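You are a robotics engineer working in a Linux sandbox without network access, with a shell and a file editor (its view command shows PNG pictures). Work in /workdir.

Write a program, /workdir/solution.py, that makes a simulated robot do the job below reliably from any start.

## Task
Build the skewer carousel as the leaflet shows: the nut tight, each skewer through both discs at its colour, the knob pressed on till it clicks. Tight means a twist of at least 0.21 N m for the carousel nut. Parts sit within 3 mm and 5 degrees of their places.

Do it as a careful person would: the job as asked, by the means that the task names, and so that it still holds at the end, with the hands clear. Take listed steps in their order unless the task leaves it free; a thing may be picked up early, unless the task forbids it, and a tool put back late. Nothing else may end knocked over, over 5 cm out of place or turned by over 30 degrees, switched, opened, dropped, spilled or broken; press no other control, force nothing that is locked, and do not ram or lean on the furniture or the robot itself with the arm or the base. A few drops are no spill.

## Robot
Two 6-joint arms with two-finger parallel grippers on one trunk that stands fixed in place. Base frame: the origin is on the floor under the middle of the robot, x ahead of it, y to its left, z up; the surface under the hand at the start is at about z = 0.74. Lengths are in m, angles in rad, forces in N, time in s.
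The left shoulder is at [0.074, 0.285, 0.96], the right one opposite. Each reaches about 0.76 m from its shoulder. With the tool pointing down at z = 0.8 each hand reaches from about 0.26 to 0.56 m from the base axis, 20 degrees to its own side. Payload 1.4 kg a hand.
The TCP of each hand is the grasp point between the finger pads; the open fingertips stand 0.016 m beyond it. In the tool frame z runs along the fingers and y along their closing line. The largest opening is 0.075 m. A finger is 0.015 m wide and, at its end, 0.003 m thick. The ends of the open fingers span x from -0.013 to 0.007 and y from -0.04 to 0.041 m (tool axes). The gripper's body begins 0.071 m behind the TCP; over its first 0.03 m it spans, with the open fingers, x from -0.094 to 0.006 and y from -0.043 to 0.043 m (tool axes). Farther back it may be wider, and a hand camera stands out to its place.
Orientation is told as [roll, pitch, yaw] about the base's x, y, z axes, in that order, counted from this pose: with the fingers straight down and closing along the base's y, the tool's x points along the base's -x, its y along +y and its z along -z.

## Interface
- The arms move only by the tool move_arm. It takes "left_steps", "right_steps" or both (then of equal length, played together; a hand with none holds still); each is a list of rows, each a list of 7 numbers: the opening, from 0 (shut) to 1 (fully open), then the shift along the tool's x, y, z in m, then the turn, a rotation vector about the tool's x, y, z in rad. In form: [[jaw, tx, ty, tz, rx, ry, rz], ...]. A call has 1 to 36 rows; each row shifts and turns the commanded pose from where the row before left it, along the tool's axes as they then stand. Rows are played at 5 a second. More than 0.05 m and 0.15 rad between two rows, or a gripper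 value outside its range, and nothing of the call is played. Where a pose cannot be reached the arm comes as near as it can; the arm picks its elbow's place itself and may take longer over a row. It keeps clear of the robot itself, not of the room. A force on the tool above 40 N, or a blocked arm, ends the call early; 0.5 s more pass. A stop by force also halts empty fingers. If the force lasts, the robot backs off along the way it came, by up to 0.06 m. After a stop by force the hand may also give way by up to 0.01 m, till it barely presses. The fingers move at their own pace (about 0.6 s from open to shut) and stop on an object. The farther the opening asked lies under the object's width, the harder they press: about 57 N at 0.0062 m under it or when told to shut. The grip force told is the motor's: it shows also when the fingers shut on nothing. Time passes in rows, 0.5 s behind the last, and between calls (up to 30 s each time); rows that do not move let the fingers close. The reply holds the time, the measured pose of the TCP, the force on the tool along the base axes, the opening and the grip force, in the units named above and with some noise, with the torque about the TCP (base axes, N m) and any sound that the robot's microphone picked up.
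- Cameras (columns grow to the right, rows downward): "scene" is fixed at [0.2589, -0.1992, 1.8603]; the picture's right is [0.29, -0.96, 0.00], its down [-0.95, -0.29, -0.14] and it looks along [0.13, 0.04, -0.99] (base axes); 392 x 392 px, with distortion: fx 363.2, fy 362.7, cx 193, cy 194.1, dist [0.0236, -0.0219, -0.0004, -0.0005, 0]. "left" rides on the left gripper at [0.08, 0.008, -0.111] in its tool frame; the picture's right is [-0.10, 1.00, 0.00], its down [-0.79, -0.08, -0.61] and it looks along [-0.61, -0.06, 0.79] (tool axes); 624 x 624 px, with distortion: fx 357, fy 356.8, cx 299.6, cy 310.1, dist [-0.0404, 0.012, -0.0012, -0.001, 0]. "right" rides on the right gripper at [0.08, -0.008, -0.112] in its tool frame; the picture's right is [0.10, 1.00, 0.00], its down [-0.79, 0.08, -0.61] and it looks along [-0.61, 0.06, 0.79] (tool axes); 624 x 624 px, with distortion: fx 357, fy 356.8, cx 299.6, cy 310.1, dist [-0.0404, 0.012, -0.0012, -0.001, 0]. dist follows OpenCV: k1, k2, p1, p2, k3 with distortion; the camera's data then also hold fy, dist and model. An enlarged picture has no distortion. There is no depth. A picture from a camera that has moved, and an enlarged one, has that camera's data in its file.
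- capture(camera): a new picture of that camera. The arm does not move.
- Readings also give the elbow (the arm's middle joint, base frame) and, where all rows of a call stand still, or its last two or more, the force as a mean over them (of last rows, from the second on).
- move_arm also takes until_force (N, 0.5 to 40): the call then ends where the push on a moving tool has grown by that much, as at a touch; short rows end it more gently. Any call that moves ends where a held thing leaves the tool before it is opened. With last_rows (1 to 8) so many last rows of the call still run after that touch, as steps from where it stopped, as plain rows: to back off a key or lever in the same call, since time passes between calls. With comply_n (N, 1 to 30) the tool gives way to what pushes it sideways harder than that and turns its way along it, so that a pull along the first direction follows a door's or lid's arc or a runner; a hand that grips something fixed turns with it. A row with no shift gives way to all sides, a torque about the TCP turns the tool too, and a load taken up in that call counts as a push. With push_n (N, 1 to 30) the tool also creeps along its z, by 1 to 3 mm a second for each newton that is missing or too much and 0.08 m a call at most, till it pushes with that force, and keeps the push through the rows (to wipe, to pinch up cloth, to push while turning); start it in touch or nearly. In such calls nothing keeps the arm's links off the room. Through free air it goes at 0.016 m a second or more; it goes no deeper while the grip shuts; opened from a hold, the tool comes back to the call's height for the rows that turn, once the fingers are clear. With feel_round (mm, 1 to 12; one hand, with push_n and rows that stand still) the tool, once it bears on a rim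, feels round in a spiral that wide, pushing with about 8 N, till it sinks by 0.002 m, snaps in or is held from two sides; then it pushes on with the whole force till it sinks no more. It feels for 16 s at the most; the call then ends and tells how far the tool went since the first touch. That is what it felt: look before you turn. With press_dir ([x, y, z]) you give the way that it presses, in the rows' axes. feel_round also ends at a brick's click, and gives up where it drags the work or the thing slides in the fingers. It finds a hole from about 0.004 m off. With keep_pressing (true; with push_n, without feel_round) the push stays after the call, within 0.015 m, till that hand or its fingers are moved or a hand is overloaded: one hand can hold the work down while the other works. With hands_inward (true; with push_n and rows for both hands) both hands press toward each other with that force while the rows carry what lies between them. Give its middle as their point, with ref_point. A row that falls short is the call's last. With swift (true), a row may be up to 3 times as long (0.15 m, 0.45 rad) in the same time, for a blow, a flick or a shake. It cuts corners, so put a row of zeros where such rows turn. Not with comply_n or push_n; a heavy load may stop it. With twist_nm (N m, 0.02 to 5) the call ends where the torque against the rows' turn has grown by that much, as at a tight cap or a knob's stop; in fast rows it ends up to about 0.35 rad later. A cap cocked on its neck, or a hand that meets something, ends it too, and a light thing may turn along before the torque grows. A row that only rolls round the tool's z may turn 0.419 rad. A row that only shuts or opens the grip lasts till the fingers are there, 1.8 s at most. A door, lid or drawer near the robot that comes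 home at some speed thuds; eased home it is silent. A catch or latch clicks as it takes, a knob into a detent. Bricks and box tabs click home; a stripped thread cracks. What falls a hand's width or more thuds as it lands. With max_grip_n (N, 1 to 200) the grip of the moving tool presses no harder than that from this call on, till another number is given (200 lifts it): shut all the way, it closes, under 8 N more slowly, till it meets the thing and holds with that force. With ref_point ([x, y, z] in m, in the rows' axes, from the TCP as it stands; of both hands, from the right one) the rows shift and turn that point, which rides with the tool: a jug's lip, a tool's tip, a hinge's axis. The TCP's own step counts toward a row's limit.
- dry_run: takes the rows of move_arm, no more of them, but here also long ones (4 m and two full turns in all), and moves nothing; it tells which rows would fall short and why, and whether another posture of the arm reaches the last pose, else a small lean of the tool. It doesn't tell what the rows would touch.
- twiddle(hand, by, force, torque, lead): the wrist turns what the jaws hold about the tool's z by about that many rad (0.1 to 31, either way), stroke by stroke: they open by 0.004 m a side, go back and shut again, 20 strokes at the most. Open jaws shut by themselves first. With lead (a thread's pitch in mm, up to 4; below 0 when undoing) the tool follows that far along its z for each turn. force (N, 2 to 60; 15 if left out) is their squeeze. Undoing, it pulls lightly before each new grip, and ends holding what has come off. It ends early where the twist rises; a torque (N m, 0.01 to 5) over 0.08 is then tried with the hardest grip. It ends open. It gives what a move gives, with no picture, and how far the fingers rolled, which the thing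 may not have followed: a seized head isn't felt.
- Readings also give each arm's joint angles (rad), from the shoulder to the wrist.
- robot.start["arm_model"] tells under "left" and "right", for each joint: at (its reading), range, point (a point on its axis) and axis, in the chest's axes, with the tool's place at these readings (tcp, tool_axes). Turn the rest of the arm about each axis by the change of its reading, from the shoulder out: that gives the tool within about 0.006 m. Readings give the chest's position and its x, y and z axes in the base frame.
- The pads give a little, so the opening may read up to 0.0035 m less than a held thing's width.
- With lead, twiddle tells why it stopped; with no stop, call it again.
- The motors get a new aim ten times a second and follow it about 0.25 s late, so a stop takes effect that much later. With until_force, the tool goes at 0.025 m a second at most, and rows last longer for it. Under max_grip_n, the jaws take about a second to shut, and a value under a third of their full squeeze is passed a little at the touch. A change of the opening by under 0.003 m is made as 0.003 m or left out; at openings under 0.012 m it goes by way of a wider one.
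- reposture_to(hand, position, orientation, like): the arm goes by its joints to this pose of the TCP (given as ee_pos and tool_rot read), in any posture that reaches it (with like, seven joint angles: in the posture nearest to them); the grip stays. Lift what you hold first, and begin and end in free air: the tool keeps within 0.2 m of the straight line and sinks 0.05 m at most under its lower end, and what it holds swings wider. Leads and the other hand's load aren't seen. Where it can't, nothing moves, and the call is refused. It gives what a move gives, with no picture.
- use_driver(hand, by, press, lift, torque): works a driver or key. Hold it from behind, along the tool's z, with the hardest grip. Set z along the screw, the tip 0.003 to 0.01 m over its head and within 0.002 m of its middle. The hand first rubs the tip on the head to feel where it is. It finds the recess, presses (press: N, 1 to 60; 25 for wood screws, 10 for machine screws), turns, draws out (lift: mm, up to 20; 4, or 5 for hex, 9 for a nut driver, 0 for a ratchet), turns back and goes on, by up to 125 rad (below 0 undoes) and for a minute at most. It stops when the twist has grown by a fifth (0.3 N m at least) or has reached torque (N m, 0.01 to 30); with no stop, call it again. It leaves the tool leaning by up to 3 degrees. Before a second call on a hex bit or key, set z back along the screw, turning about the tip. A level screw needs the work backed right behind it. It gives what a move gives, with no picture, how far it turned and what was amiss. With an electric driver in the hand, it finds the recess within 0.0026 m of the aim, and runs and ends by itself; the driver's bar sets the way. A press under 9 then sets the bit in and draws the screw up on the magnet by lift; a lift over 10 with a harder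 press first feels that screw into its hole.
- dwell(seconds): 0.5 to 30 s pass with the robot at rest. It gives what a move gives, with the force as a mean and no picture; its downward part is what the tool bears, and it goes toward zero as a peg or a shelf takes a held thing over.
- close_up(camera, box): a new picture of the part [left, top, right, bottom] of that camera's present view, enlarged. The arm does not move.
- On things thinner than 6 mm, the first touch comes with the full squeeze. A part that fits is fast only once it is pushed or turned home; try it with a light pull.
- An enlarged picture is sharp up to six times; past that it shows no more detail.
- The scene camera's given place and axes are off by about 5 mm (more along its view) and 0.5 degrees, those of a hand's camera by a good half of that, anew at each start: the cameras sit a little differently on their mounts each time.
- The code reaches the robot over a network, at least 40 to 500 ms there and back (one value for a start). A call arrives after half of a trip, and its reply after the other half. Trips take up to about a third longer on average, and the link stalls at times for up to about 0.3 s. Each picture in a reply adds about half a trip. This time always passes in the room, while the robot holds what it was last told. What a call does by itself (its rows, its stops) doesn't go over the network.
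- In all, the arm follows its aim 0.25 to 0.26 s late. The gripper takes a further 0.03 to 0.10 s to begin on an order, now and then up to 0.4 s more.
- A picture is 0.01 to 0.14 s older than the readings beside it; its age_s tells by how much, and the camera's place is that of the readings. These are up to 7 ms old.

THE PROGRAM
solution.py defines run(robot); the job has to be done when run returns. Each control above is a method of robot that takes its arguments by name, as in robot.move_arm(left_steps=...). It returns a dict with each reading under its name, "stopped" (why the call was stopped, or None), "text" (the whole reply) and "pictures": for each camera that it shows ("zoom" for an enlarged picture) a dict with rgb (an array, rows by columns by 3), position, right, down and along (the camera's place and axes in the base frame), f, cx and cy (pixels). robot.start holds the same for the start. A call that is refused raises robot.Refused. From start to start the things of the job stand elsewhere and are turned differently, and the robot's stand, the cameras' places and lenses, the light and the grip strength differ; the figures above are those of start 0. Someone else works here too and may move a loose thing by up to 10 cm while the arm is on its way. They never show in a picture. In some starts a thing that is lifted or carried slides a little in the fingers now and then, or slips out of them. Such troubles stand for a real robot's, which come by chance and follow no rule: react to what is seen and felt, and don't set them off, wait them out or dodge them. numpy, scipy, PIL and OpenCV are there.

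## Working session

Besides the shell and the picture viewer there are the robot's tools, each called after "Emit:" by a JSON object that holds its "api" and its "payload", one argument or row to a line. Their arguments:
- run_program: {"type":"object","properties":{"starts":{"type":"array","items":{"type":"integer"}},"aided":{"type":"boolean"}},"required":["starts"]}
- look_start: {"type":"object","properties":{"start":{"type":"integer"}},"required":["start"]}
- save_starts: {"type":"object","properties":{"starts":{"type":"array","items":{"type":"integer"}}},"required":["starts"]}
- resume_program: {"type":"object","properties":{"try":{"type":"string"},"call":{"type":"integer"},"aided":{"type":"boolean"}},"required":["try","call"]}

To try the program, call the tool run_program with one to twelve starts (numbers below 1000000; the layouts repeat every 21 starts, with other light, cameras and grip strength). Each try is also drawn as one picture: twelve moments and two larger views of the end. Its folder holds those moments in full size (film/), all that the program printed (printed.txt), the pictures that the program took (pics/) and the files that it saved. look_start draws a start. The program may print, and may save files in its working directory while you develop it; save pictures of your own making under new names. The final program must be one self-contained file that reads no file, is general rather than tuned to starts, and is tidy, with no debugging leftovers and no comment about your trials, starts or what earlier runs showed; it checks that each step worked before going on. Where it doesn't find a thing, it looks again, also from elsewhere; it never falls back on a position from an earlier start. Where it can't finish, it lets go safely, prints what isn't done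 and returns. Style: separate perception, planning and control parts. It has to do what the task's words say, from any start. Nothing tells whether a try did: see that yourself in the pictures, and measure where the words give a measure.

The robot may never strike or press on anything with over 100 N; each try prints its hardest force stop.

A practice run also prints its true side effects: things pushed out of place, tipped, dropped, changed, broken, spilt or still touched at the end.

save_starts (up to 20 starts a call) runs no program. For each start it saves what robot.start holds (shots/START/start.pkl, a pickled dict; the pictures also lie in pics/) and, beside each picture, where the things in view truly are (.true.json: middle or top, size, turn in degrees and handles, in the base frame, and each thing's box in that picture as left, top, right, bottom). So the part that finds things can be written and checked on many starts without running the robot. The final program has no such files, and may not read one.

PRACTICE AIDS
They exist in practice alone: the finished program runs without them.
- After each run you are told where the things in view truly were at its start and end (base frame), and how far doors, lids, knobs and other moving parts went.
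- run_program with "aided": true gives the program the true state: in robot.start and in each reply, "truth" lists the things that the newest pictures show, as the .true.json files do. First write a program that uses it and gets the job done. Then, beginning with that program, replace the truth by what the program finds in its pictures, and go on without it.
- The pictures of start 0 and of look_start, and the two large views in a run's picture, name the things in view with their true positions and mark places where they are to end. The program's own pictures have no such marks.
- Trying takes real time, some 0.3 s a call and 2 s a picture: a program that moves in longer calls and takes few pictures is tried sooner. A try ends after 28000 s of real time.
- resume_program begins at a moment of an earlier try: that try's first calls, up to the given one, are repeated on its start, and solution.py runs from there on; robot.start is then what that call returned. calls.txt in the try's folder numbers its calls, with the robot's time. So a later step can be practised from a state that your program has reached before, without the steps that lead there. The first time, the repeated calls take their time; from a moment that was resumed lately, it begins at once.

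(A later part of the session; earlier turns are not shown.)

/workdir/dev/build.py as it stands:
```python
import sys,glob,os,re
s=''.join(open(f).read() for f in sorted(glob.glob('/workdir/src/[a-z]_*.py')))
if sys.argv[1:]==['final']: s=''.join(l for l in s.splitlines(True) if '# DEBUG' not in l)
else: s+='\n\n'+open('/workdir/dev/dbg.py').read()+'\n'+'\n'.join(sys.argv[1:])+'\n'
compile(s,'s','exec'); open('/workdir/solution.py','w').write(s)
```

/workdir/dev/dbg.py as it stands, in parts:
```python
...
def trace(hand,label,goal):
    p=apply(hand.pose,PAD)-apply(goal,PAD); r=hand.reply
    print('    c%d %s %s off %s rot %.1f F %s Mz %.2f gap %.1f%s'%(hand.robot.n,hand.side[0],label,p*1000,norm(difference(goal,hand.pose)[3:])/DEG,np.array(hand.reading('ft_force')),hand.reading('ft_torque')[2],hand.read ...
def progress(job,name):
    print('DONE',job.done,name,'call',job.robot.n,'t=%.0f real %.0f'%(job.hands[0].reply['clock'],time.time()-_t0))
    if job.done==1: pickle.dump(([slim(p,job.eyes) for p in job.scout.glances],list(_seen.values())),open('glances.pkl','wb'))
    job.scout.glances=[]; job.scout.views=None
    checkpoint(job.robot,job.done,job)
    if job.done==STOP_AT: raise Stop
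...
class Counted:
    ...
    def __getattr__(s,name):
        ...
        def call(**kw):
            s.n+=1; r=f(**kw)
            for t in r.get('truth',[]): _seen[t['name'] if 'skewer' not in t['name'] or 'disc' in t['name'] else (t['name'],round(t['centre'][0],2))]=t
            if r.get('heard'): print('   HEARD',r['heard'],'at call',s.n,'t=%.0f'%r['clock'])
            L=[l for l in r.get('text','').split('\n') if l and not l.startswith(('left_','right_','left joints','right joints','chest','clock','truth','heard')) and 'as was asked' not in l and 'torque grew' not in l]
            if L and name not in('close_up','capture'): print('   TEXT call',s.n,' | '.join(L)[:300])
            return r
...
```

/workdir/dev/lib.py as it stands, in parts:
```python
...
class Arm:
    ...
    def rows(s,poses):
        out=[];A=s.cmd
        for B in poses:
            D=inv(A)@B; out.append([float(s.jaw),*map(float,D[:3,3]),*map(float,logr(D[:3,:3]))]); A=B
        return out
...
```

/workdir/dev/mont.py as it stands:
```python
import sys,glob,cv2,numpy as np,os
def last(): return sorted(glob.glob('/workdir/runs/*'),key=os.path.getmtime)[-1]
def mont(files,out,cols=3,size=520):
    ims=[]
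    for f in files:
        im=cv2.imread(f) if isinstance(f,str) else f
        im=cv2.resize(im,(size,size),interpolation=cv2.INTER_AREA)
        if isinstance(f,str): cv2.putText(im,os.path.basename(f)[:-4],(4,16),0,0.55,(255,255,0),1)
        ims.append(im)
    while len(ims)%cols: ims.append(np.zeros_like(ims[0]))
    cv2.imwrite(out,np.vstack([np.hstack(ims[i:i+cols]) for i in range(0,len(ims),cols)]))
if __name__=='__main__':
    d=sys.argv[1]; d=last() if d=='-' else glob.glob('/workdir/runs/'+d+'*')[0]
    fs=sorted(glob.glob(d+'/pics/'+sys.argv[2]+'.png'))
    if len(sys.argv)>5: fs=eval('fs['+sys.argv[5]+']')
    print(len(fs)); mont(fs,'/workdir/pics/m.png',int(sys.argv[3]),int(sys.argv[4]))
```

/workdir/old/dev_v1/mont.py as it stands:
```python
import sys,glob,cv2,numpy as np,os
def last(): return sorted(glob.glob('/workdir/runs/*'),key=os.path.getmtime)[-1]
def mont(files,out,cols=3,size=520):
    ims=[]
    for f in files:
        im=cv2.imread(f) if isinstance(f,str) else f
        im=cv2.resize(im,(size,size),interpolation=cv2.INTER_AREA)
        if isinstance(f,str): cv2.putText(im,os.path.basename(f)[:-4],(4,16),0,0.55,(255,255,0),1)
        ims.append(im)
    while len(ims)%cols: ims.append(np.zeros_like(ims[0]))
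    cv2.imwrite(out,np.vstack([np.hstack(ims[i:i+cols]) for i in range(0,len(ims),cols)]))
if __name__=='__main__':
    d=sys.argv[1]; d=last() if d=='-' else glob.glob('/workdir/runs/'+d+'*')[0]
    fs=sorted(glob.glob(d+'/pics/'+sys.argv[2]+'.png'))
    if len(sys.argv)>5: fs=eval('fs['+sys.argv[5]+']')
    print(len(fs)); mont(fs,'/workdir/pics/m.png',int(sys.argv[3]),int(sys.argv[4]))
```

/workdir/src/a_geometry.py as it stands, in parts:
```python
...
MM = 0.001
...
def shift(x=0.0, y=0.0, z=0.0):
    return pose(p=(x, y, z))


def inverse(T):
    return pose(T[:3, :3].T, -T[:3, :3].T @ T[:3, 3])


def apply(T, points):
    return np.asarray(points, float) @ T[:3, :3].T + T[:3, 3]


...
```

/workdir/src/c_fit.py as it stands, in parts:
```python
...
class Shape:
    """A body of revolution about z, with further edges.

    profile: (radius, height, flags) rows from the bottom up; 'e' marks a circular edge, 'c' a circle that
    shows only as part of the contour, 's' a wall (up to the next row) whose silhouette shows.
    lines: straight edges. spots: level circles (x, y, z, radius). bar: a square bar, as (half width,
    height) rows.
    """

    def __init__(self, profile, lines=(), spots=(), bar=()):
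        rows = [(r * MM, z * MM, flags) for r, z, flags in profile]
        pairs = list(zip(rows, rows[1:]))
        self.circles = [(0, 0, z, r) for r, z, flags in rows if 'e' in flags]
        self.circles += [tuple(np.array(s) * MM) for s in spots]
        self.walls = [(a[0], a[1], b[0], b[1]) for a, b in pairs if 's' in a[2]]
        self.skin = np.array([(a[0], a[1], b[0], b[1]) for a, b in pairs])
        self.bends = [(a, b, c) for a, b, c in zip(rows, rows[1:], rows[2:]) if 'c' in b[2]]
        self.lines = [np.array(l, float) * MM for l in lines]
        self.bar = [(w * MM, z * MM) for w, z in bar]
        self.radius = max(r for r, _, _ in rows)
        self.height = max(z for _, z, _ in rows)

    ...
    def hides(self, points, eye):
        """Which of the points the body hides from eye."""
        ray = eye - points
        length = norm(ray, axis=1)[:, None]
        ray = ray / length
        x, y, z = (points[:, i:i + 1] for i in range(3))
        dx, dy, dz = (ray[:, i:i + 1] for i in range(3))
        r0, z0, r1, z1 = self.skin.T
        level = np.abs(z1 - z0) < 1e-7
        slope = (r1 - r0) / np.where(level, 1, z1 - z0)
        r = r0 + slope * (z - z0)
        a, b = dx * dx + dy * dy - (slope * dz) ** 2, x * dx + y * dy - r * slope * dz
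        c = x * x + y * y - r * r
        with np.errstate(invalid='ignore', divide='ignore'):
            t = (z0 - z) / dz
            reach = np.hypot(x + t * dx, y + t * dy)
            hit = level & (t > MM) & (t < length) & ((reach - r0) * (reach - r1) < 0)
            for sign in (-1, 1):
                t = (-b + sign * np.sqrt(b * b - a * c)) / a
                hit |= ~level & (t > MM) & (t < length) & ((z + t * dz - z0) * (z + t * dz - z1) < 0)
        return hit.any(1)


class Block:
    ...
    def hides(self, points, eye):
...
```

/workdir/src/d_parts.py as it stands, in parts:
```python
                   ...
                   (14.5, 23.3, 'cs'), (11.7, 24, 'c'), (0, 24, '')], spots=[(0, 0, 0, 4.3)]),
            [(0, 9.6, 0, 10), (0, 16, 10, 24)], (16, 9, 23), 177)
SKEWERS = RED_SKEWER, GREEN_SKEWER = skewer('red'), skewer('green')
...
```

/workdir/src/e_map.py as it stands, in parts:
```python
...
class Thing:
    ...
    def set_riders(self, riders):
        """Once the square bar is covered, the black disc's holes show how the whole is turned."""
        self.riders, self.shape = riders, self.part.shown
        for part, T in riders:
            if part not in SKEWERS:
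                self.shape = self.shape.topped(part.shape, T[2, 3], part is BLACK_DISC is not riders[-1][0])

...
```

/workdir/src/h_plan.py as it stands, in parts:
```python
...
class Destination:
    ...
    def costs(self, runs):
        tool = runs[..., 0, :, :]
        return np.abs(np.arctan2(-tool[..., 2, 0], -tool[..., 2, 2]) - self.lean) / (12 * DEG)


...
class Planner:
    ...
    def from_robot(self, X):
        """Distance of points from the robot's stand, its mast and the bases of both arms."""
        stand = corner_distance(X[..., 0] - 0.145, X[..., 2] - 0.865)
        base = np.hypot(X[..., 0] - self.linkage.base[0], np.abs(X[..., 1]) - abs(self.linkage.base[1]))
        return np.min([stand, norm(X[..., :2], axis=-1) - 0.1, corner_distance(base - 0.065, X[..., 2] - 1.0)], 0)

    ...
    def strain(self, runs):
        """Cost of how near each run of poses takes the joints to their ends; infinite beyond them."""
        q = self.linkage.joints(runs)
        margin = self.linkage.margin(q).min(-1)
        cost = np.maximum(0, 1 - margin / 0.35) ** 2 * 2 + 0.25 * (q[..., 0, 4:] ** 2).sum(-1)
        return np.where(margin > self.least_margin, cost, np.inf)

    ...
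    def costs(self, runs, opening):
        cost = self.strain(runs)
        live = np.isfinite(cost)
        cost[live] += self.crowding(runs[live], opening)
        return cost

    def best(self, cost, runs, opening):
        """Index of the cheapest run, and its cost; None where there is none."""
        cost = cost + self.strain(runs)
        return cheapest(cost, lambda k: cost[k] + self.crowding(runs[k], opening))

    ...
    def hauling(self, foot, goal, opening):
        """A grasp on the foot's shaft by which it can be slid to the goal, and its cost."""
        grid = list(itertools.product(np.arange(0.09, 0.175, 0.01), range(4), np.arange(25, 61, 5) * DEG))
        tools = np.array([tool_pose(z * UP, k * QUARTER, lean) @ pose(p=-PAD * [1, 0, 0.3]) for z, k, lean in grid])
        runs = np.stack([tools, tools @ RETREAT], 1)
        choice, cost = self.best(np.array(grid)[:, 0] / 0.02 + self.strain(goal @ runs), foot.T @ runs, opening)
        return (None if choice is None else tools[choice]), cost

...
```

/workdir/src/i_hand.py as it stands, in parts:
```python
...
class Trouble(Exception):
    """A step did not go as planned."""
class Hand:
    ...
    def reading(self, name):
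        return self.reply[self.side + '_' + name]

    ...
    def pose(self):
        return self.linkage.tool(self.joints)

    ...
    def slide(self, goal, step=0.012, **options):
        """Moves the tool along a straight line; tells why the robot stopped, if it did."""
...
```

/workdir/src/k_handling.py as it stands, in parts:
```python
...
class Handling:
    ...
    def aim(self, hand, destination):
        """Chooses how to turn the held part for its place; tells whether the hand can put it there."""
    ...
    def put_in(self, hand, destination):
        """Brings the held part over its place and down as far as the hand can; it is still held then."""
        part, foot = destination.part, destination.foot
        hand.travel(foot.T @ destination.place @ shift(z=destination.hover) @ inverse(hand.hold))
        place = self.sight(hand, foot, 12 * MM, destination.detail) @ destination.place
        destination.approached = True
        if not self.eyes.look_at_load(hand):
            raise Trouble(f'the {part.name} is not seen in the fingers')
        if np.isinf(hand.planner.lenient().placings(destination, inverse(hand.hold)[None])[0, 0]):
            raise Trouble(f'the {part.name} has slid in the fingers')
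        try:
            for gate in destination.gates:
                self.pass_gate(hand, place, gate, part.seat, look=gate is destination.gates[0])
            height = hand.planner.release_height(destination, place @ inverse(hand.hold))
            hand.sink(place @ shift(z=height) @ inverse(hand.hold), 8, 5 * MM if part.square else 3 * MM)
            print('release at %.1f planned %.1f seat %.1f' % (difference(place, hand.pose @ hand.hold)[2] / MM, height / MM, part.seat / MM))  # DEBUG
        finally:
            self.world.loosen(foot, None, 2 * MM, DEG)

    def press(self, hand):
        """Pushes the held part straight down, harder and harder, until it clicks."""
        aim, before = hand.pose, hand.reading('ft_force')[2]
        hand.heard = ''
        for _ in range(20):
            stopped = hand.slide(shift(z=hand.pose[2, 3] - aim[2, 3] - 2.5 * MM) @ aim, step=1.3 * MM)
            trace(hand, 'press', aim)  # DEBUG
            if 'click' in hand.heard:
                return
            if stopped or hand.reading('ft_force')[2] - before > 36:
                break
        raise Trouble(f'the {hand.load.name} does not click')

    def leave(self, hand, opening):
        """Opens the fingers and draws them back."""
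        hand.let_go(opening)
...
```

```bash
cd /workdir; python3 - <<'E'
import re
def sub(f,a,b,n=1):
    s=open(f).read(); assert s.count(a)>=1,(f,a); open(f,'w').write(s.replace(a,b) if n==0 else s.replace(a,b,n))
sub('src/d_parts.py','(16, 9, 23), 177)','(16, 9, 23), 181)')
sub('src/h_plan.py','X[..., 0] - 0.145','X[..., 0] - 0.155')
sub('src/h_plan.py',"""        choice, cost = self.best(np.array(grid)[:, 0] / 0.02 + self.strain(goal @ runs), foot.T @ runs, opening)
""","""        cost = np.array(grid)[:, 0] / 0.02 + self.costs(goal @ runs, opening)
        choice, cost = self.best(cost, foot.T @ runs, opening)
""")
sub('src/c_fit.py',"""    height) rows.
    \"\"\"
""","""    height) rows. covers: other shapes, each with its pose on this one, that only hide.
    \"\"\"
""")
sub('src/c_fit.py',"""        self.radius = max(r for r, _, _ in rows)
""","""        self.covers = []
        self.radius = max(r for r, _, _ in rows)
""")
sub('src/c_fit.py',"""        return hit.any(1)
""","""        hit = hit.any(1)
        for shape, T in self.covers:
            hit |= shape.hides(apply(inverse(T), points), apply(inverse(T), eye))
        return hit
""")
sub('src/e_map.py',"""        self.riders, self.shape = riders, self.part.shown
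""","""        self.riders, self.shape = riders, copy.copy(self.part.shown)
        self.shape.covers = [(part.shape, T) for part, T in riders if part in SKEWERS]
""")
sub('src/k_handling.py',"""        hand.heard = ''
        for _ in range(20):
            stopped = hand.slide(shift(z=hand.pose[2, 3] - aim[2, 3] - 2.5 * MM) @ aim, step=1.3 * MM)
            trace(hand, 'press', aim)  # DEBUG
            if 'click' in hand.heard:
                return
            if stopped or hand.reading('ft_force')[2] - before > 36:
                break
        raise Trouble(f'the {hand.load.name} does not click')
""","""        for _ in range(20):
            if 'snap' in hand.heard or 'click' in hand.heard:
                return
            if hand.reply['stopped'] and 'as was asked' not in hand.reply['stopped']:
                break
            if hand.reading('ft_force')[2] - before > 32:
                break
            hand.slide(shift(z=hand.pose[2, 3] - aim[2, 3] - 2.5 * MM) @ aim, step=1.3 * MM)
            trace(hand, 'press', aim)  # DEBUG
        raise Trouble(f'the {hand.load.name} does not click')
""")
sub('src/k_handling.py',"""        destination.approached = True
""","""        destination.approached, hand.heard = True, ''
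""")
sub('dev/dbg.py',"'truth','heard'))","'truth','heard','stops so far'))")
sub('dev/dbg.py',"job.hands[0].reply['clock']","max(h.reply['clock'] for h in job.hands)")
E
python3 dev/build.py MAX_FAILS=8
```

```text
(no output)
```

Emit:
{"api": "run_program", "payload": {
  "starts": [43,67,30,32,33,78],
  "aided": true
}}

```text
start 43: the program did not end by itself; ended at 306 s after 100 calls; force stops 0; side effects: none; picture: runs/032_start43/film.png
truly, at the start (base frame, m): carousel foot middle [0.459, -0.022, 0.835], turned -177.0 degrees; drip pan middle [0.352, -0.272, 0.758], turned -104.0 degrees; short spacer middle [0.444, 0.395, 0.756], turned 172.0 degrees; silver skewer disc middle [0.532, 0.218, 0.758], turned -89.0 degrees; long spacer middle [0.508, 0.336, 0.778], turned -56.0 degrees; black skewer disc middle [0.366, 0.214, 0.758], turned -89.0 degrees; brass collar middle [0.368, 0.404, 0.753], turned 22.0 degrees; red skewer middle [0.349, -0.397, 0.809], turned -88.0 degrees; green skewer middle [0.421, -0.395, 0.809], turned -88.0 degrees; red skewer middle [0.385, -0.396, 0.809], turned -88.0 degrees; green skewer middle [0.529, -0.392, 0.809], turned -88.0 degrees; red skewer middle [0.457, -0.394, 0.809], turned -88.0 degrees; green skewer middle [0.565, -0.391, 0.809], turned -88.0 degrees; red skewer middle [0.493, -0.393, 0.809], turned -88.0 degrees; green skewer middle [0.601, -0.39, 0.809], turned -88.0 degrees; carousel nut middle [0.595, -0.211, 0.755], turned -72.0 degrees
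truly, at the end (base frame, m): carousel foot middle [0.459, -0.022, 0.835], turned -177.0 degrees; drip pan middle [0.352, -0.272, 0.758], turned -104.0 degrees; short spacer middle [0.444, 0.395, 0.756], turned 172.0 degrees; silver skewer disc middle [0.532, 0.218, 0.758], turned -89.0 degrees; long spacer middle [0.508, 0.336, 0.778], turned -56.0 degrees; black skewer disc middle [0.366, 0.214, 0.758], turned -89.0 degrees; brass collar middle [0.368, 0.404, 0.753], turned 22.0 degrees; green skewer middle [0.529, -0.392, 0.809], turned -88.0 degrees; red skewer middle [0.457, -0.394, 0.809], turned -88.0 degrees; green skewer middle [0.565, -0.391, 0.809], turned -88.0 degrees; red skewer middle [0.493, -0.393, 0.809], turned -88.0 degrees; green skewer middle [0.601, -0.39, 0.809], turned -88.0 degrees; carousel nut middle [0.595, -0.211, 0.755], turned -72.0 degrees; lifting knob middle [0.591, -0.281, 0.76], turned 29.0 degrees; skewer board middle [0.471, -0.289, 0.761], turned -88.0 degrees; green sauce pot middle [0.51, -0.8, 0.764], turned -90.0 degrees

start 67: the program ran to its end; ended at 1975 s after 758 calls; force stops 0; side effects: none; picture: runs/032_start67/film.png
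truly, at the start (base frame, m): carousel foot middle [0.476, -0.012, 0.835], turned -86.0 degrees; drip pan middle [0.394, -0.255, 0.758], turned -85.0 degrees; short spacer middle [0.477, 0.34, 0.756], turned -90.0 degrees; silver skewer disc middle [0.544, 0.207, 0.758], turned -94.0 degrees; long spacer middle [0.591, 0.428, 0.754], turned 177.0 degrees; black skewer disc middle [0.359, 0.222, 0.758], turned 58.0 degrees; brass collar middle [0.327, 0.371, 0.755], turned 137.0 degrees; red skewer middle [0.342, -0.407, 0.809], turned -86.0 degrees; green skewer middle [0.414, -0.401, 0.809], turned -85.0 degrees; red skewer middle [0.378, -0.404, 0.809], turned -85.0 degrees; green skewer middle [0.522, -0.393, 0.809], turned -85.0 degrees; red skewer middle [0.45, -0.398, 0.809], turned -85.0 degrees; green skewer middle [0.558, -0.39, 0.809], turned -85.0 degrees; red skewer middle [0.486, -0.395, 0.809], turned -85.0 degrees; green skewer middle [0.594, -0.387, 0.809], turned -85.0 degrees; carousel nut middle [0.598, -0.181, 0.755], turned 2.0 degrees
truly, at the end (base frame, m): carousel foot middle [0.399, -0.009, 0.835], turned -87.0 degrees; drip pan middle [0.399, -0.009, 0.762], turned -87.0 degrees; short spacer middle [0.399, -0.009, 0.78], turned -177.0 degrees; silver skewer disc middle [0.399, -0.009, 0.798], turned -87.0 degrees; long spacer middle [0.587, 0.514, 0.754], turned 24.0 degrees; black skewer disc middle [0.359, 0.222, 0.758], turned 59.0 degrees; brass collar middle [0.326, 0.371, 0.755], turned 137.0 degrees; red skewer middle [0.342, -0.407, 0.809], turned -86.0 degrees; green skewer middle [0.414, -0.401, 0.809], turned -85.0 degrees; red skewer middle [0.378, -0.404, 0.809], turned -85.0 degrees; green skewer middle [0.522,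 -0.393, 0.809], turned -85.0 degrees; red skewer middle [0.45, -0.398, 0.809], turned -85.0 degrees; green skewer middle [0.558, -0.39, 0.809], turned -85.0 degrees; red skewer middle [0.486, -0.395, 0.809], turned -85.0 degrees; green skewer middle [0.594, -0.387, 0.809], turned -85.0 degrees; carousel nut middle [0.598, -0.181, 0.755], turned 2.0 degrees
steps done 4 fails 7 calls 758 real 1327

start 30: the program ran to its end; ended at 2540 s after 1037 calls; force stops 0; side effects: none; picture: runs/032_start30/film.png
truly, at the start (base frame, m): carousel foot middle [0.554, -0.007, 0.835], turned 82.0 degrees; drip pan middle [0.393, -0.243, 0.758], turned -87.0 degrees; short spacer middle [0.466, 0.403, 0.753], turned -163.0 degrees; silver skewer disc middle [0.534, 0.209, 0.758], turned -90.0 degrees; long spacer middle [0.559, 0.33, 0.778], turned 138.0 degrees; black skewer disc middle [0.368, 0.209, 0.758], turned -90.0 degrees; brass collar middle [0.309, 0.369, 0.755], turned -108.0 degrees; red skewer middle [0.338, -0.393, 0.809], turned -87.0 degrees; green skewer middle [0.409, -0.389, 0.809], turned -87.0 degrees; red skewer middle [0.374, -0.391, 0.809], turned -87.0 degrees; green skewer middle [0.517, -0.384, 0.809], turned -87.0 degrees; red skewer middle [0.445, -0.387, 0.809], turned -87.0 degrees; green skewer middle [0.553, -0.382, 0.809], turned -87.0 degrees; red skewer middle [0.481, -0.385, 0.809], turned -87.0 degrees; green skewer middle [0.589, -0.38, 0.809], turned -87.0 degrees; carousel nut middle [0.538, -0.192, 0.755], turned -87.0 degrees
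truly, at the end (base frame, m): carousel foot middle [0.397, -0.005, 0.835], turned 82.0 degrees; drip pan middle [0.397, -0.005, 0.762], turned -98.0 degrees; short spacer middle [0.397, -0.005, 0.78], turned 82.0 degrees; silver skewer disc middle [0.397, -0.004, 0.798], turned -98.0 degrees; long spacer middle [0.397, -0.004, 0.838], turned 83.0 degrees; black skewer disc middle [0.397, -0.004, 0.878], turned -97.0 degrees; brass collar middle [0.397, -0.004, 0.895], turned 172.0 degrees; red skewer middle [0.338, -0.393, 0.809], turned -87.0 degrees; green skewer middle [0.409, -0.389, 0.809], turned -87.0 degrees; red skewer middle [0.374, -0.391, 0.809], turned -87.0 degrees; green skewer middle [0.517, -0.384, 0.809], turned -87.0 degrees; red skewer middle [0.445, -0.387, 0.809], turned -87.0 degrees; green skewer middle [0.553, -0.382, 0.809], turned -87.0 degrees; red skewer middle [0.481, -0.385, 0.809], turned -87.0 degrees; green skewer middle [0.589, -0.38, 0.809], turned -87.0 degrees; carousel nut middle [0.538, -0.192, 0.755], turned -87.0 degrees
steps done 7 fails 7 calls 1037 real 1621

start 32: the program did not end by itself; ended at 72 s after 22 calls; force stops 0; side effects: none; picture: runs/032_start32/film.png
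truly, at the start (base frame, m): carousel foot middle [0.43, -0.02, 0.835], turned -89.0 degrees; drip pan middle [0.3, -0.247, 0.758], turned -88.0 degrees; short spacer middle [0.408, 0.376, 0.756], turned -76.0 degrees; silver skewer disc middle [0.475, 0.229, 0.758], turned -91.0 degrees; long spacer middle [0.485, 0.398, 0.778], turned -61.0 degrees; black skewer disc middle [0.308, 0.247, 0.758], turned 9.0 degrees; brass collar middle [0.266, 0.4, 0.755], turned 41.0 degrees; red skewer middle [0.29, -0.379, 0.809], turned -90.0 degrees; green skewer middle [0.362, -0.379, 0.809], turned -90.0 degrees; red skewer middle [0.326, -0.379, 0.809], turned -90.0 degrees; green skewer middle [0.47, -0.379, 0.809], turned -90.0 degrees; red skewer middle [0.398, -0.379, 0.809], turned -90.0 degrees; green skewer middle [0.506, -0.379, 0.809], turned -90.0 degrees; red skewer middle [0.434, -0.379, 0.809], turned -90.0 degrees; green skewer middle [0.542, -0.379, 0.809], turned -90.0 degrees; carousel nut middle [0.585, -0.186, 0.749], turned 112.0 degrees
truly, at the end (base frame, m): carousel foot middle [0.43, -0.02, 0.835], turned -89.0 degrees; drip pan middle [0.3, -0.247, 0.758], turned -88.0 degrees; short spacer middle [0.408, 0.376, 0.756], turned -76.0 degrees; silver skewer disc middle [0.475, 0.229, 0.758], turned -91.0 degrees; long spacer middle [0.485, 0.398, 0.778], turned -61.0 degrees; black skewer disc middle [0.308, 0.247, 0.758], turned 9.0 degrees; brass collar middle [0.266, 0.4, 0.755], turned 41.0 degrees; red skewer middle [0.29, -0.379, 0.809], turned -90.0 degrees; green skewer middle [0.362, -0.379, 0.809], turned -90.0 degrees; red skewer middle [0.326, -0.379, 0.809], turned -90.0 degrees; green skewer middle [0.47, -0.379, 0.809],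 turned -90.0 degrees; red skewer middle [0.398, -0.379, 0.809], turned -90.0 degrees; green skewer middle [0.506, -0.379, 0.809], turned -90.0 degrees; red skewer middle [0.434, -0.379, 0.809], turned -90.0 degrees; green skewer middle [0.542, -0.379, 0.809], turned -90.0 degrees; carousel nut middle [0.585, -0.186, 0.749], turned 112.0 degrees

start 33: the program did not end by itself; ended at 73 s after 24 calls; force stops 0; side effects: none; picture: runs/032_start33/film.png
truly, at the start (base frame, m): carousel foot middle [0.408, -0.012, 0.835], turned -87.0 degrees; drip pan middle [0.281, -0.279, 0.758], turned 65.0 degrees; short spacer middle [0.28, 0.395, 0.754], turned -169.0 degrees; silver skewer disc middle [0.498, 0.204, 0.758], turned -90.0 degrees; long spacer middle [0.568, 0.373, 0.778], turned -122.0 degrees; black skewer disc middle [0.332, 0.204, 0.758], turned -90.0 degrees; brass collar middle [0.443, 0.397, 0.753], turned 21.0 degrees; red skewer middle [0.283, -0.409, 0.809], turned -90.0 degrees; green skewer middle [0.355, -0.41, 0.809], turned -90.0 degrees; red skewer middle [0.319, -0.409, 0.809], turned -90.0 degrees; green skewer middle [0.463, -0.41, 0.809], turned -90.0 degrees; red skewer middle [0.391, -0.41, 0.809], turned -90.0 degrees; green skewer middle [0.499, -0.41, 0.809], turned -90.0 degrees; red skewer middle [0.427, -0.41, 0.809], turned -90.0 degrees; green skewer middle [0.535, -0.41, 0.809], turned -90.0 degrees; carousel nut middle [0.617, -0.253, 0.747], turned 102.0 degrees
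truly, at the end (base frame, m): carousel foot middle [0.408, -0.012, 0.835], turned -87.0 degrees; drip pan middle [0.281, -0.279, 0.758], turned 65.0 degrees; short spacer middle [0.28, 0.395, 0.754], turned -169.0 degrees; silver skewer disc middle [0.498, 0.204, 0.758], turned -90.0 degrees; long spacer middle [0.568, 0.373, 0.778], turned -122.0 degrees; black skewer disc middle [0.332, 0.204, 0.758], turned -90.0 degrees; brass collar middle [0.443, 0.397, 0.753], turned 21.0 degrees; red skewer middle [0.283, -0.409, 0.809], turned -90.0 degrees; green skewer middle [0.355, -0.41, 0.809], turned -90.0 degrees; red skewer middle [0.319, -0.409, 0.809], turned -90.0 degrees; green skewer middle [0.463, -0.41, 0.809], turned -90.0 degrees; red skewer middle [0.391, -0.41, 0.809], turned -90.0 degrees; green skewer middle [0.499, -0.41, 0.809], turned -90.0 degrees; red skewer middle [0.427, -0.41, 0.809], turned -90.0 degrees; green skewer middle [0.535, -0.41, 0.809], turned -90.0 degrees; carousel nut middle [0.617, -0.253, 0.747], turned 102.0 degrees

start 78: the program ran to its end; ended at 1081 s after 531 calls; force stops 0; side effects: none; picture: runs/032_start78/film.png
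truly, at the start (base frame, m): carousel foot middle [0.423, 0.035, 0.835], turned -178.0 degrees; drip pan middle [0.41, -0.198, 0.758], turned 166.0 degrees; short spacer middle [0.451, 0.41, 0.756], turned -6.0 degrees; silver skewer disc middle [0.569, 0.256, 0.758], turned -107.0 degrees; long spacer middle [0.531, 0.443, 0.778], turned 125.0 degrees; black skewer disc middle [0.382, 0.259, 0.758], turned -89.0 degrees; brass collar middle [0.302, 0.444, 0.753], turned 167.0 degrees; red skewer middle [0.34, -0.329, 0.809], turned -90.0 degrees; green skewer middle [0.412, -0.329, 0.809], turned -90.0 degrees; red skewer middle [0.376, -0.329, 0.809], turned -90.0 degrees; green skewer middle [0.52, -0.329, 0.809], turned -90.0 degrees; red skewer middle [0.448, -0.329, 0.809], turned -90.0 degrees; green skewer middle [0.556, -0.329, 0.809], turned -90.0 degrees; red skewer middle [0.484, -0.329, 0.809], turned -90.0 degrees; green skewer middle [0.592, -0.329, 0.809], turned -90.0 degrees; carousel nut middle [0.558, -0.114, 0.755], turned -131.0 degrees
truly, at the end (base frame, m): carousel foot middle [0.371, 0.012, 0.835], turned 179.0 degrees; drip pan middle [0.371, 0.012, 0.762], turned 179.0 degrees; short spacer middle [0.371, 0.012, 0.78], turned -91.0 degrees; silver skewer disc middle [0.371, 0.012, 0.798], turned 179.0 degrees; long spacer middle [0.371, 0.012, 0.838], turned 88.0 degrees; black skewer disc middle [0.371, 0.012, 0.878], turned -92.0 degrees; brass collar middle [0.371, 0.012, 0.895], turned -1.0 degrees; red skewer middle [0.34, -0.329, 0.809], turned -90.0 degrees; green skewer middle [0.412, -0.329, 0.809], turned -90.0 degrees; red skewer middle [0.376, -0.329, 0.809], turned -90.0 degrees; green skewer middle [0.52, -0.329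, 0.809], turned -90.0 degrees; red skewer middle [0.448, -0.329, 0.809], turned -90.0 degrees; green skewer middle [0.556, -0.329, 0.809], turned -90.0 degrees; red skewer middle [0.426, 0.009, 0.833], turned -42.0 degrees; green skewer middle [0.592, -0.329, 0.809], turned -90.0 degrees; carousel nut middle [0.371, 0.012, 0.909], turned -143.0 degrees
steps done 10 fails 0 calls 531 real 872
```

```bash
cd /workdir; free -m; cat /sys/fs/cgroup/memory.max 2>/dev/null; for s in 43 32 33; do echo == $s; cat runs/032_start$s/printed.txt | tail -5; tail -2 runs/032_start$s/log.txt | cut -c1-200; done; echo == 78; tail -32 runs/032_start78/log.txt | cut -c1-200; for s in 67 30; do echo == $s; grep -A1 "Trouble\|DONE" runs/032_start$s/log.txt | grep "Trouble\|DONE\|at call" | cut -c1-200; done
```

```text
               total        used        free      shared  buff/cache   available
Mem:            3984         378        2980          13         850        3606
Swap:              0           0           0
== 43
  [45 c100 r] found green skewer 0.80 tilt 2.0 err [ 1.8  0.1 -1.2] yaw -1.4 true tilt 1
  [46 c100 r] found green skewer 0.70 tilt 1.6 err [ 2.8  0.5 -0.3] yaw -1.5 true tilt 1
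== 32
    c18 l travel off [ 1.2 -0.2  0.5] rot 0.3 F [-3.1  1.7 -2.3] Mz -0.02 gap 75.1
    c20 l travel off [ 2.3  1.3 -0. ] rot 0.5 F [ 0.7 -1.6  2. ] Mz 0.01 gap 75.1
== 33
    c20 l travel off [ 1.4 -0.5  0.4] rot 0.5 F [ 0.7 -1.2  1.5] Mz 0.04 gap 75.1
    c22 l travel off [0.3 0.4 0.2] rot 0.1 F [0.  2.3 1.3] Mz 0.02 gap 75.1
== 78
    c527 r sink off [0.6 0.9 0.5] rot 0.2 F [ 1.4 -0.3  1.7] Mz -0.04 gap 13.5
release at 32.9 planned 32.4 seat 32.4
  [123 c531 r] look foot 0.77 tilt 0.3 err [ 3.1  8.7 -0.3] yaw 0.4 true tilt 0
Traceback (most recent call last):
  File "solution.py", line 2438, in run
    try: job.run()
         ~~~~~~~^^
  File "solution.py", line 2341, in run
    while self.done < len(steps) and self.attempt(*steps[self.done]):
                                     ~~~~~~~~~~~~^^^^^^^^^^^^^^^^^^^
  File "solution.py", line 2325, in attempt
    step(*arguments)
    ~~~~^^^^^^^^^^^^
  File "solution.py", line 2274, in install
    self.confirm(destination, hand)
    ~~~~~~~~~~~~^^^^^^^^^^^^^^^^^^^
  File "solution.py", line 2248, in confirm
    T = self.inspect(part, destination.place @ shift(z=home), destination.entry - home, hand)
  File "solution.py", line 2236, in inspect
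    self.handling.sight(hand, self.foot, 8 * MM)
    ~~~~~~~~~~~~~~~~~~~^^^^^^^^^^^^^^^^^^^^^^^^^
  File "solution.py", line 1902, in sight
    if not self.eyes.look(hand, thing, slack, detail):
           ~~~~~~~~~~~~~~^^^^^^^^^^^^^^^^^^^^^^^^^^^^
  File "solution.py", line 1110, in look
    debug(self, pictures, thing.shape, fit, 'look ' + thing.part.name)  # DEBUG
    ~~~~~^^^^^^^^^^^^^^^^^^^^^^^^^^^^^^^^^^^^^^^^^^^^^^^^^^^^^^^^^^^^^
  File "solution.py", line 2380, in debug
    if not label.startswith(('first','found')): pickle.dump((label,shape.__dict__,fit.T,[{k:v for k,v in slim(p,eyes).items() if k not in('clear',)}|{'rgb':cv2.imencode('.jpg',p.rgb,[1,96])[1]} for p 
                                                ~~~~~~~~~~~^^^^^^^^^^^^^^^^^^^^^^^^^^^^^^^^^^^^^^^^^^^^^^^^^^^^^^^^^^^^^^^^^^^^^^^^^^^^^^^^^^^^^^^^^^^^^^^^^^^^^^^^^^^^^^^^^^^^^^^^^^^^^^^^^^^^^^^^^^^^^
_pickle.PicklingError: Can't pickle <class '<run_path>.Shape'>: import of module '<run_path>' failed

== 67
DONE 1 find the parts call 128 t=380 real 359
DONE 2 put the drip pan on call 182 t=466 real 414
DONE 3 put the short spacer on call 214 t=507 real 445
DONE 4 put the silver disc on call 253 t=553 real 483
Trouble at "put the long spacer on": the fingers missed the long spacer
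   at call 268 grip < pick_up < install < attempt
Trouble at "put the long spacer on": the fingers missed the long spacer
   at call 342 grip < pick_up < install < attempt
Trouble at "put the long spacer on": no free route
   at call 395 travel < face < examine < search < find < need < install < attempt
Trouble at "put the long spacer on": no long spacer is to be seen
   at call 486 need < install < attempt
Trouble at "put the long spacer on": no long spacer is to be seen
   at call 575 need < install < attempt
Trouble at "put the long spacer on": no long spacer is to be seen
   at call 661 need < install < attempt
Trouble at "put the long spacer on": no long spacer is to be seen
   at call 753 need < install < attempt
== 30
DONE 1 find the parts call 174 t=537 real 447
DONE 2 put the drip pan on call 222 t=624 real 505
DONE 3 put the short spacer on call 251 t=671 real 539
DONE 4 put the silver disc on call 280 t=720 real 576
DONE 5 put the long spacer on call 313 t=771 real 616
DONE 6 put the black disc on call 340 t=812 real 647
DONE 7 put the brass collar on call 369 t=858 real 679
Trouble at "put the nut on": no nut is to be seen
   at call 462 need < install < attempt
Trouble at "put the nut on": no nut is to be seen
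   at call 558 need < install < attempt
Trouble at "put the nut on": no nut is to be seen
   at call 652 need < install < attempt
Trouble at "put the nut on": no nut is to be seen
   at call 748 need < install < attempt
Trouble at "put the nut on": no nut is to be seen
   at call 841 need < install < attempt
Trouble at "put the nut on": no nut is to be seen
   at call 940 need < install < attempt
Trouble at "put the nut on": no nut is to be seen
   at call 1033 need < install < attempt
```

```bash
cd /workdir; awk '/DONE 4 /{f=1} f' runs/032_start67/log.txt | cut -c1-170 | head -80; grep -n "long spacer" runs/032_start67/log.txt | head -8 | cut -c1-200
```

```text
DONE 4 put the silver disc on call 253 t=553 real 483
pick long spacer left direct cost 2.2 lean -130 at [571.3 399.8 759.6] tilt 90
    c255 l travel off [-0.5 -2.1 -2.7] rot 1.7 F [-7.4  1.2  1. ] Mz -0.04 gap 42.0
  [86 c256 l] look long spacer 0.36 tilt 90.5 err [ -2.3 -92.2   2.4] yaw -20.4 true tilt 90
  [87 c258 l] look long spacer 0.37 tilt 89.0 err [-14.  -92.9   7.5] yaw -16.1 true tilt 90
    c262 l sink off [-1.   0.7  5.4] rot 0.8 F [ 4.9 -0.7  1.2] Mz -0.10 gap 41.8 STOP
    c263 l sink off [ 1.3 -0.   4.1] rot 0.5 F [ 5.6 -1.2  1.7] Mz -0.01 gap 42.0 STOP
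    c264 l sink off [ 0.8 -0.1  2.9] rot 0.5 F [-1.1  0.   0.4] Mz -0.10 gap 41.8 STOP
    c265 l sink off [ 0.1 -0.1  2.1] rot 0.4 F [ 5.2 -2.2  3.6] Mz -0.01 gap 41.8
    c268 l shut off [3.2 0.2 1.6] rot 1.0 F [ 5.7 -2.2  5.9] Mz 0.18 gap 0.0
Trouble at "put the long spacer on": the fingers missed the long spacer
   at call 268 grip < pick_up < install < attempt
    c274 l travel off [-1.4  3.7 -3.2] rot 1.0 F [ 3.  -0.6  2.4] Mz -0.04 gap 13.9
    c276 l travel off [-5.4  3.1 -3.1] rot 1.2 F [-2.2 -0.2 -2.7] Mz -0.03 gap 13.9
    c278 l travel off [-3.7  3.5  1.7] rot 1.3 F [ 0.6  0.5 -0.7] Mz -0.01 gap 13.9
    c280 l travel off [-1.2  1.6  1.4] rot 1.5 F [-0.3 -1.   0.4] Mz 0.06 gap 13.9
    c282 l travel off [-2.5  2.4 -9. ] rot 1.2 F [1.5 2.6 2.3] Mz -0.03 gap 13.9
    c283 r travel off [ 1.2 -1.9 -0.9] rot 0.5 F [2.3 0.  0. ] Mz 0.04 gap 39.9
    c285 r travel off [ 0.1 -1.9 -1.8] rot 0.7 F [-2.1 -0.5 -2.7] Mz -0.01 gap 39.9
    c287 r travel off [ 3. -1. -3.] rot 0.3 F [-3.  -2.3 -2.4] Mz 0.06 gap 39.9
    c289 r travel off [ 4.1 -0.4 -1.8] rot 0.8 F [3.4 2.5 1.5] Mz -0.03 gap 39.9
    c291 r travel off [1.  0.2 2.6] rot 0.6 F [ 0.6 -0.4  0.7] Mz 0.04 gap 39.9
    c292 l travel off [-1.8  2.4  2.7] rot 1.1 F [-7.9  1.9 -1.6] Mz 0.06 gap 13.9
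  [88 c293 l] first long spacer 0.28 tilt 91.4 err [ 136.3 -490.5  -12.5] yaw -22.4 true tilt 90
    c294 l travel off [-1.9  4.2 -9. ] rot 1.4 F [0.6 2.9 1.8] Mz 0.01 gap 13.9
    c296 r travel off [ 1.6 -4.3 -4.8] rot 0.7 F [6.1 3.9 0.1] Mz 0.00 gap 39.9
  [89 c297 r] first long spacer 0.18 tilt 3.3 err [ 127.1 -505.6   34.7] yaw -24.4 true tilt 90
    c298 r travel off [-0.5 -2.5 -3.3] rot 0.7 F [ 1.9 -0.1 -0.1] Mz 0.00 gap 39.9
  [90 c299 r] first long spacer 0.31 tilt 87.0 err [  39.3 -960.1   12.9] yaw -21.8 true tilt 90
    c300 r travel off [ 1.9 -4.4 -2.6] rot 0.6 F [-6.9 -3.9 -0.3] Mz 0.02 gap 39.9
  [91 c301 r] first long spacer 0.26 tilt 86.7 err [ 130.5 -509.   -10.3] yaw -26.6 true tilt 90
    c302 r travel off [ 2.2 -1.   0.7] rot 0.9 F [ 1.8 -0.6  2.1] Mz 0.01 gap 39.9
    c304 r travel off [-1.1 -1.7  0.3] rot 0.8 F [-3.4  2.5 -2.9] Mz -0.01 gap 39.9
    c306 r travel off [ 1.2 -1.6 -1.6] rot 0.7 F [-2.8 -0.5 -3.4] Mz 0.01 gap 39.9
    c308 r travel off [ 2.  -1.1 -1. ] rot 0.3 F [1.5 0.9 1.8] Mz 0.00 gap 39.9
    c310 r travel off [ 0.3 -0.   1.9] rot 0.7 F [-0.1 -0.3 -1.2] Mz 0.03 gap 39.9
    c311 l travel off [-3.3  2.6 -5.6] rot 1.0 F [-2.5 -1.6 -2.2] Mz 0.03 gap 13.9
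    c313 l travel off [-4.2  3.4 -4.2] rot 1.0 F [ 0.1  0.5 -0.6] Mz 0.03 gap 13.9
    c315 l travel off [-4.2  3.1 -0.8] rot 1.0 F [ 3.6 -1.6  1.6] Mz -0.08 gap 13.9
    c317 l travel off [-2.5  2.2 -0.6] rot 1.7 F [0.5 0.7 0.2] Mz -0.03 gap 13.9
    c319 l travel off [-2.8  3.1  4.7] rot 0.9 F [-6.5  2.1 -0.8] Mz 0.06 gap 13.9
  [92 c320 l] first long spacer 0.25 tilt 90.4 err [ 136.2 -500.6   14.6] yaw -23.3 true tilt 90
    c321 l travel off [-2.   2.1  3.4] rot 1.0 F [ 6.7 -1.1 -0.3] Mz 0.02 gap 13.9
  [93 c322 l] first long spacer 0.30 tilt 84.2 err [ 115.5 -505.6    4.3] yaw -28.1 true tilt 90
    c323 l travel off [-1.6  4.1 -8.9] rot 1.2 F [0.5 2.8 1.8] Mz -0.01 gap 13.9
    c324 r travel off [ 1.2 -4.4 -1. ] rot 0.6 F [2.5 1.2 0.6] Mz 0.03 gap 39.9
  [94 c325 r] first long spacer 0.31 tilt 93.5 err [  -8.8 -741.4    2.1] yaw -26.0 true tilt 90
    c326 r travel off [-0.1 -1.1  1.5] rot 0.8 F [ 1.3 -2.7  2.7] Mz -0.02 gap 39.9
    c327 l travel off [-2.8  1.3 -3.1] rot 1.1 F [-1.5 -0.9  0.8] Mz 0.02 gap 13.9
  [95 c328 l] first long spacer 0.68 tilt 92.8 err [-10.7   2.2  -3.7] yaw -22.6 true tilt 90
    c329 l travel off [-0.5 -0.5 -2.5] rot 1.6 F [3.8 0.7 1.1] Mz -0.05 gap 13.9
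   pairs long spacer 92 0.68 0.77 | long spacer 84 0.54 0.73 | long spacer 89 0.53 0.77
   believe low -4 hue 1.00 apart 2.4 4.5
  [96 c330 l] found long spacer 0.61 tilt 92.8 err [-10.4   2.1  -3.9] yaw 36.6 true tilt 90
  [97 c330 l] found long spacer 0.79 tilt 89.3 err [-9.9  2.4 -2.4] yaw 38.5 true tilt 90
pick long spacer left HANDOVER cost 1.3 lean -95 at [589.1 488.5 751.5] tilt 92
    c331 l travel off [-0.8  1.4 -1.7] rot 1.3 F [-5.8 -1.5  0. ] Mz 0.06 gap 42.0
  [98 c332 l] look long spacer 0.60 tilt 89.2 err [-9.9  2.4 -1.3] yaw 37.4 true tilt 90
  [99 c334 l] look long spacer 0.57 tilt 89.2 err [-9.6  2.4 -1. ] yaw 37.2 true tilt 90
    c339 l sink off [-4.3 -1.9 14.7] rot 0.3 F [ 7.7  1.  -0.3] Mz 0.00 gap 42.0 STOP
    c340 l sink off [-4.1 -2.1 11.2] rot 0.2 F [ 3.8  0.1 -1.3] Mz 0.04 gap 42.0 STOP
    c341 l sink off [-2.8 -1.3 10.6] rot 0.2 F [ 4.6  1.4 -0.3] Mz -0.01 gap 42.0 STOP
    c342 l sink off [-4.4 -1.6  6.2] rot 0.2 F [ 6.1  1.2 -1.9] Mz -0.04 gap 42.0 STOP
Trouble at "put the long spacer on": the fingers missed the long spacer
   at call 342 grip < pick_up < install < attempt
    c346 l travel off [-4.4  3.3 -0.9] rot 1.2 F [2.1 0.8 0.6] Mz 0.01 gap 42.0
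    c348 l travel off [-6.6  3.5  1.7] rot 0.9 F [2.  0.8 2.5] Mz 0.00 gap 42.0
    c350 l travel off [-6.7  2.7  4.7] rot 1.5 F [-1.6  1.7 -2.9] Mz -0.03 gap 42.0
    c352 l travel off [-3.3  3.3  4.5] rot 1.7 F [-0.9  0.7 -0.4] Mz 0.01 gap 42.0
    c354 l travel off [-3.   2.6 -4.4] rot 1.2 F [0.4 1.4 0.5] Mz 0.02 gap 42.0
    c355 r travel off [ 0.4 -2.2 -0.6] rot 1.1 F [-1.4  0.8 -1.8] Mz -0.02 gap 39.9
    c357 r travel off [ 1.  -4.3 -1.1] rot 1.0 F [-3.4  0.9 -2.3] Mz 0.01 gap 39.9
    c359 r travel off [ 4.2 -4.  -2.8] rot 0.7 F [1.9 1.  0.9] Mz 0.05 gap 39.9
    c361 r travel off [ 5.6 -3.6 -2.5] rot 0.7 F [0.9 0.9 1.5] Mz -0.01 gap 39.9
    c363 r travel off [ 2.9 -8.2 -4.1] rot 0.8 F [-7.3 -4.1 -1.5] Mz 0.00 gap 39.9
  [100 c364 r] first long spacer 0.20 tilt 3.1 err [ 131.7 -504.4   31.8] yaw -23.7 true tilt 90
    c366 r travel off [-0.1 -1.6  1.3] rot 1.4 F [ 1.1 -1.7  1.7] Mz -0.03 gap 39.9
    c367 l travel off [-4.9  0.4  9.6] rot 1.0 F [ 0.  -0.2  0.7] Mz 0.07 gap 42.0
  [101 c368 l] first long spacer 0.29 tilt 88.2 err [ 128.1 -513.    -5.9] yaw -25.6 true tilt 90
    c369 l travel off [-3.2 -1.  10.3] rot 1.5 F [-8.4  2.1 -1.4] Mz 0.01 gap 42.0
127:  [47 c105 l] first long spacer 0.26 tilt 90.4 err [ 140.8 -403.2  -12. ] yaw 5.5 true tilt 90
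129:  [48 c107 l] first long spacer 0.57 tilt 87.1 err [-18.    2.2   8.9] yaw 9.7 true tilt 90
131:   pairs long spacer 87 0.57 0.76 | long spacer 91 0.57 0.81 | long spacer 83 0.55 0.64
133:  [49 c109 l] found long spacer 0.58 tilt 90.7 err [-17.8   1.7   8.7] yaw 10.5 true tilt 90
134:  [50 c109 l] found long spacer 0.83 tilt 89.2 err [-7.7  1.4 -1.7] yaw 12.1 true tilt 90
252:pick long spacer left direct cost 2.2 lean -130 at [571.3 399.8 759.6] tilt 90
254:  [86 c256 l] look long spacer 0.36 tilt 90.5 err [ -2.3 -92.2   2.4] yaw -20.4 true tilt 90
255:  [87 c258 l] look long spacer 0.37 tilt 89.0 err [-14.  -92.9   7.5] yaw -16.1 true tilt 90
```

```bash
cd /workdir; awk '/DONE 1 /{exit} 1' runs/032_start30/log.txt | grep -v travel | cut -c1-190 | tail -62; cat dev/dm.py
```

```text
   believe low 6 hue 1.00 apart 5.9 1.9
  [28 c76 r] found red skewer 0.65 tilt 2.2 err [-10.5  -6.3  -3.9] yaw -3.2 true tilt 1
  [29 c76 r] found red skewer 0.57 tilt 1.2 err [-11.5  -4.5   0.8] yaw -3.0 true tilt 1
  [30 c78 r] first green skewer 0.23 tilt 87.4 err [ -1.7 -41.6 -63.9] yaw -5.8 true tilt 1
  [31 c81 l] first green skewer 0.04 tilt 0.1 err [-111.8  561.8   -5. ] yaw -2.2 true tilt 1
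  [32 c84 r] first green skewer 0.68 tilt 2.3 err [-10.   -5.9  -3.5] yaw -3.3 true tilt 1
   pairs green skewer 2 0.68 0.59 | green skewer 2 0.65 0.59
   believe low 7 hue 1.00 apart 5.8 2.0
  [33 c86 r] found green skewer 0.68 tilt 2.4 err [-10.   -5.9  -3.5] yaw -3.3 true tilt 1
  [34 c86 r] found green skewer 0.59 tilt 1.3 err [-9.8 -3.6  0.6] yaw -3.2 true tilt 1
  [35 c88 r] first red skewer 0.68 tilt 2.1 err [-14.1  -6.9  -4.2] yaw -3.5 true tilt 1
   pairs red skewer 2 0.68 0.53 | red skewer 2 0.64 0.53
   believe low 5 hue 1.00 apart 5.5 0.6
  [36 c90 r] found red skewer 0.68 tilt 2.2 err [-14.   -6.9  -4.2] yaw -3.5 true tilt 1
  [37 c90 r] found red skewer 0.53 tilt 2.0 err [-12.9  -3.2  -0.7] yaw -3.1 true tilt 1
  [38 c92 r] first green skewer 0.77 tilt 1.8 err [-8.5 -5.6 -2.3] yaw -3.2 true tilt 1
   pairs green skewer 1 0.77 0.62
   believe low 6 hue 1.00 apart 2.5 0.7
  [39 c94 r] found green skewer 0.77 tilt 1.9 err [-8.5 -5.7 -2.2] yaw -3.2 true tilt 1
  [40 c94 r] found green skewer 0.62 tilt 1.3 err [-9.3 -4.1 -1.3] yaw -2.8 true tilt 1
  [41 c96 r] first red skewer 0.69 tilt 2.2 err [-13.7  -5.7  -4. ] yaw -3.4 true tilt 1
   pairs red skewer 2 0.69 0.57
   believe low 6 hue 1.00 apart 5.9 1.0
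  [42 c98 r] found red skewer 0.69 tilt 2.2 err [-13.6  -5.8  -4. ] yaw -3.4 true tilt 1
  [43 c98 r] found red skewer 0.56 tilt 1.8 err [-12.2  -2.6   0.2] yaw -3.0 true tilt 1
  [44 c100 r] first green skewer 0.67 tilt 2.0 err [-10.4  -5.4  -3.3] yaw -3.0 true tilt 1
   pairs green skewer 2 0.67 0.57
   believe low 6 hue 1.00 apart 3.3 0.9
  [45 c102 r] found green skewer 0.67 tilt 2.1 err [-10.3  -5.4  -3.3] yaw -3.0 true tilt 1
  [46 c102 r] found green skewer 0.57 tilt 1.3 err [-9.7 -3.7 -1.3] yaw -2.9 true tilt 1
  [47 c105 l] first long spacer 0.76 tilt 0.3 err [-3.5 -1.3 -0.6] yaw 42.2 true tilt 0
   pairs long spacer 0 0.76 0.71
   believe low 8 hue 1.00 apart 1.1 0.2
  [48 c107 l] found long spacer 0.79 tilt 0.3 err [-3.5 -1.2 -0.4] yaw -0.9 true tilt 0
  [49 c107 l] found long spacer 0.73 tilt 0.5 err [-4.6 -1.   0.1] yaw -0.7 true tilt 0
  [50 c110 r] first knob 0.77 tilt 4.3 at [ 586.  -242.6  757.1]
   pairs short spacer 40 0.49 0.22 | knob 4 0.77 0.69 | knob 71 0.62 0.29 | knob 43 0.57 0.22
   believe low 5 hue 1.00 apart 3.6 5.0
  [51 c112 r] found knob 0.76 tilt 4.0 at [ 585.9 -242.5  757.3]
  [52 c112 r] found knob 0.70 tilt 4.0 at [ 586.4 -240.1  757.9]
  [53 c115 l] first short spacer 0.74 tilt 22.3 err [-2.9 -1.4 -1.1] yaw -14.7 true tilt 23
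   pairs short spacer 22 0.74 0.79 | short spacer 35 0.50 0.16 | short spacer 50 0.44 0.24 | knob 23 0.55 0.43 | knob 11 0.48 0.46 | knob 51 0.48 0.39
   believe low -1 hue 1.00 apart 2.5 0.2
  [54 c117 l] found short spacer 0.71 tilt 22.1 err [-3.  -1.3 -0.9] yaw -0.5 true tilt 23
  [55 c117 l] found short spacer 0.76 tilt 22.3 err [-5.   0.2 -0.6] yaw 0.0 true tilt 23
  [56 c119 l] first brass collar 0.83 tilt 0.9 err [-6.   0.8 -2.1] yaw 18.0 true tilt 0
   pairs brass collar 0 0.83 0.84 | brass collar 64 0.57 0.20 | brass collar 35 0.55 0.23
   believe low 6 hue 0.96 apart 0.9 0.1
  [57 c121 l] found brass collar 0.81 tilt 0.9 err [-6.   0.8 -1.9] yaw -0.5 true tilt 0
  [58 c121 l] found brass collar 0.76 tilt 0.9 err [-7.   1.2 -1.8] yaw -1.1 true tilt 0
  [59 c124 r] first nut 0.46 tilt 1.8 err [-12.1  -2.7   1.1] yaw -3.0 true tilt 0
   pairs nut 1 0.46 0.38
   believe low 9 hue 0.95 apart 1.7 1.6
  [60 c146 r] first nut 0.50 tilt 1.7 err [-12.2  -2.1   1.2] yaw -2.5 true tilt 0
   pairs nut 1 0.50 0.39
   believe low 9 hue 0.94 apart 2.4 1.5
  [61 c168 r] first nut 0.46 tilt 1.8 err [-11.8  -1.9   1.5] yaw -2.5 true tilt 0
   pairs nut 1 0.46 0.37
   believe low 9 hue 0.94 apart 1.6 1.9
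  [62 c172 r] first nut 0.47 tilt 1.9 err [-13.4  -1.    1.9] yaw -4.1 true tilt 0
   pairs nut 1 0.47 0.39
   believe low 9 hue 0.94 apart 4.4 1.5
import sys,glob; sys.path.insert(0,'/workdir/dev')
from mont import mont; from viz import rundir
fs=sorted(glob.glob(rundir(sys.argv[1])+'/**/*.jpg',recursive=True)); import cv2
sel=eval('np.r_['+sys.argv[2]+']',{'np':__import__('numpy')})
ims=[cv2.imread(fs[i-1]) for i in sel if i<=len(fs)]
mont(ims,'/workdir/pics/m.png',int(sys.argv[3]) if len(sys.argv)>3 else 4,int(sys.argv[4]) if len(sys.argv)>4 else 400)
```

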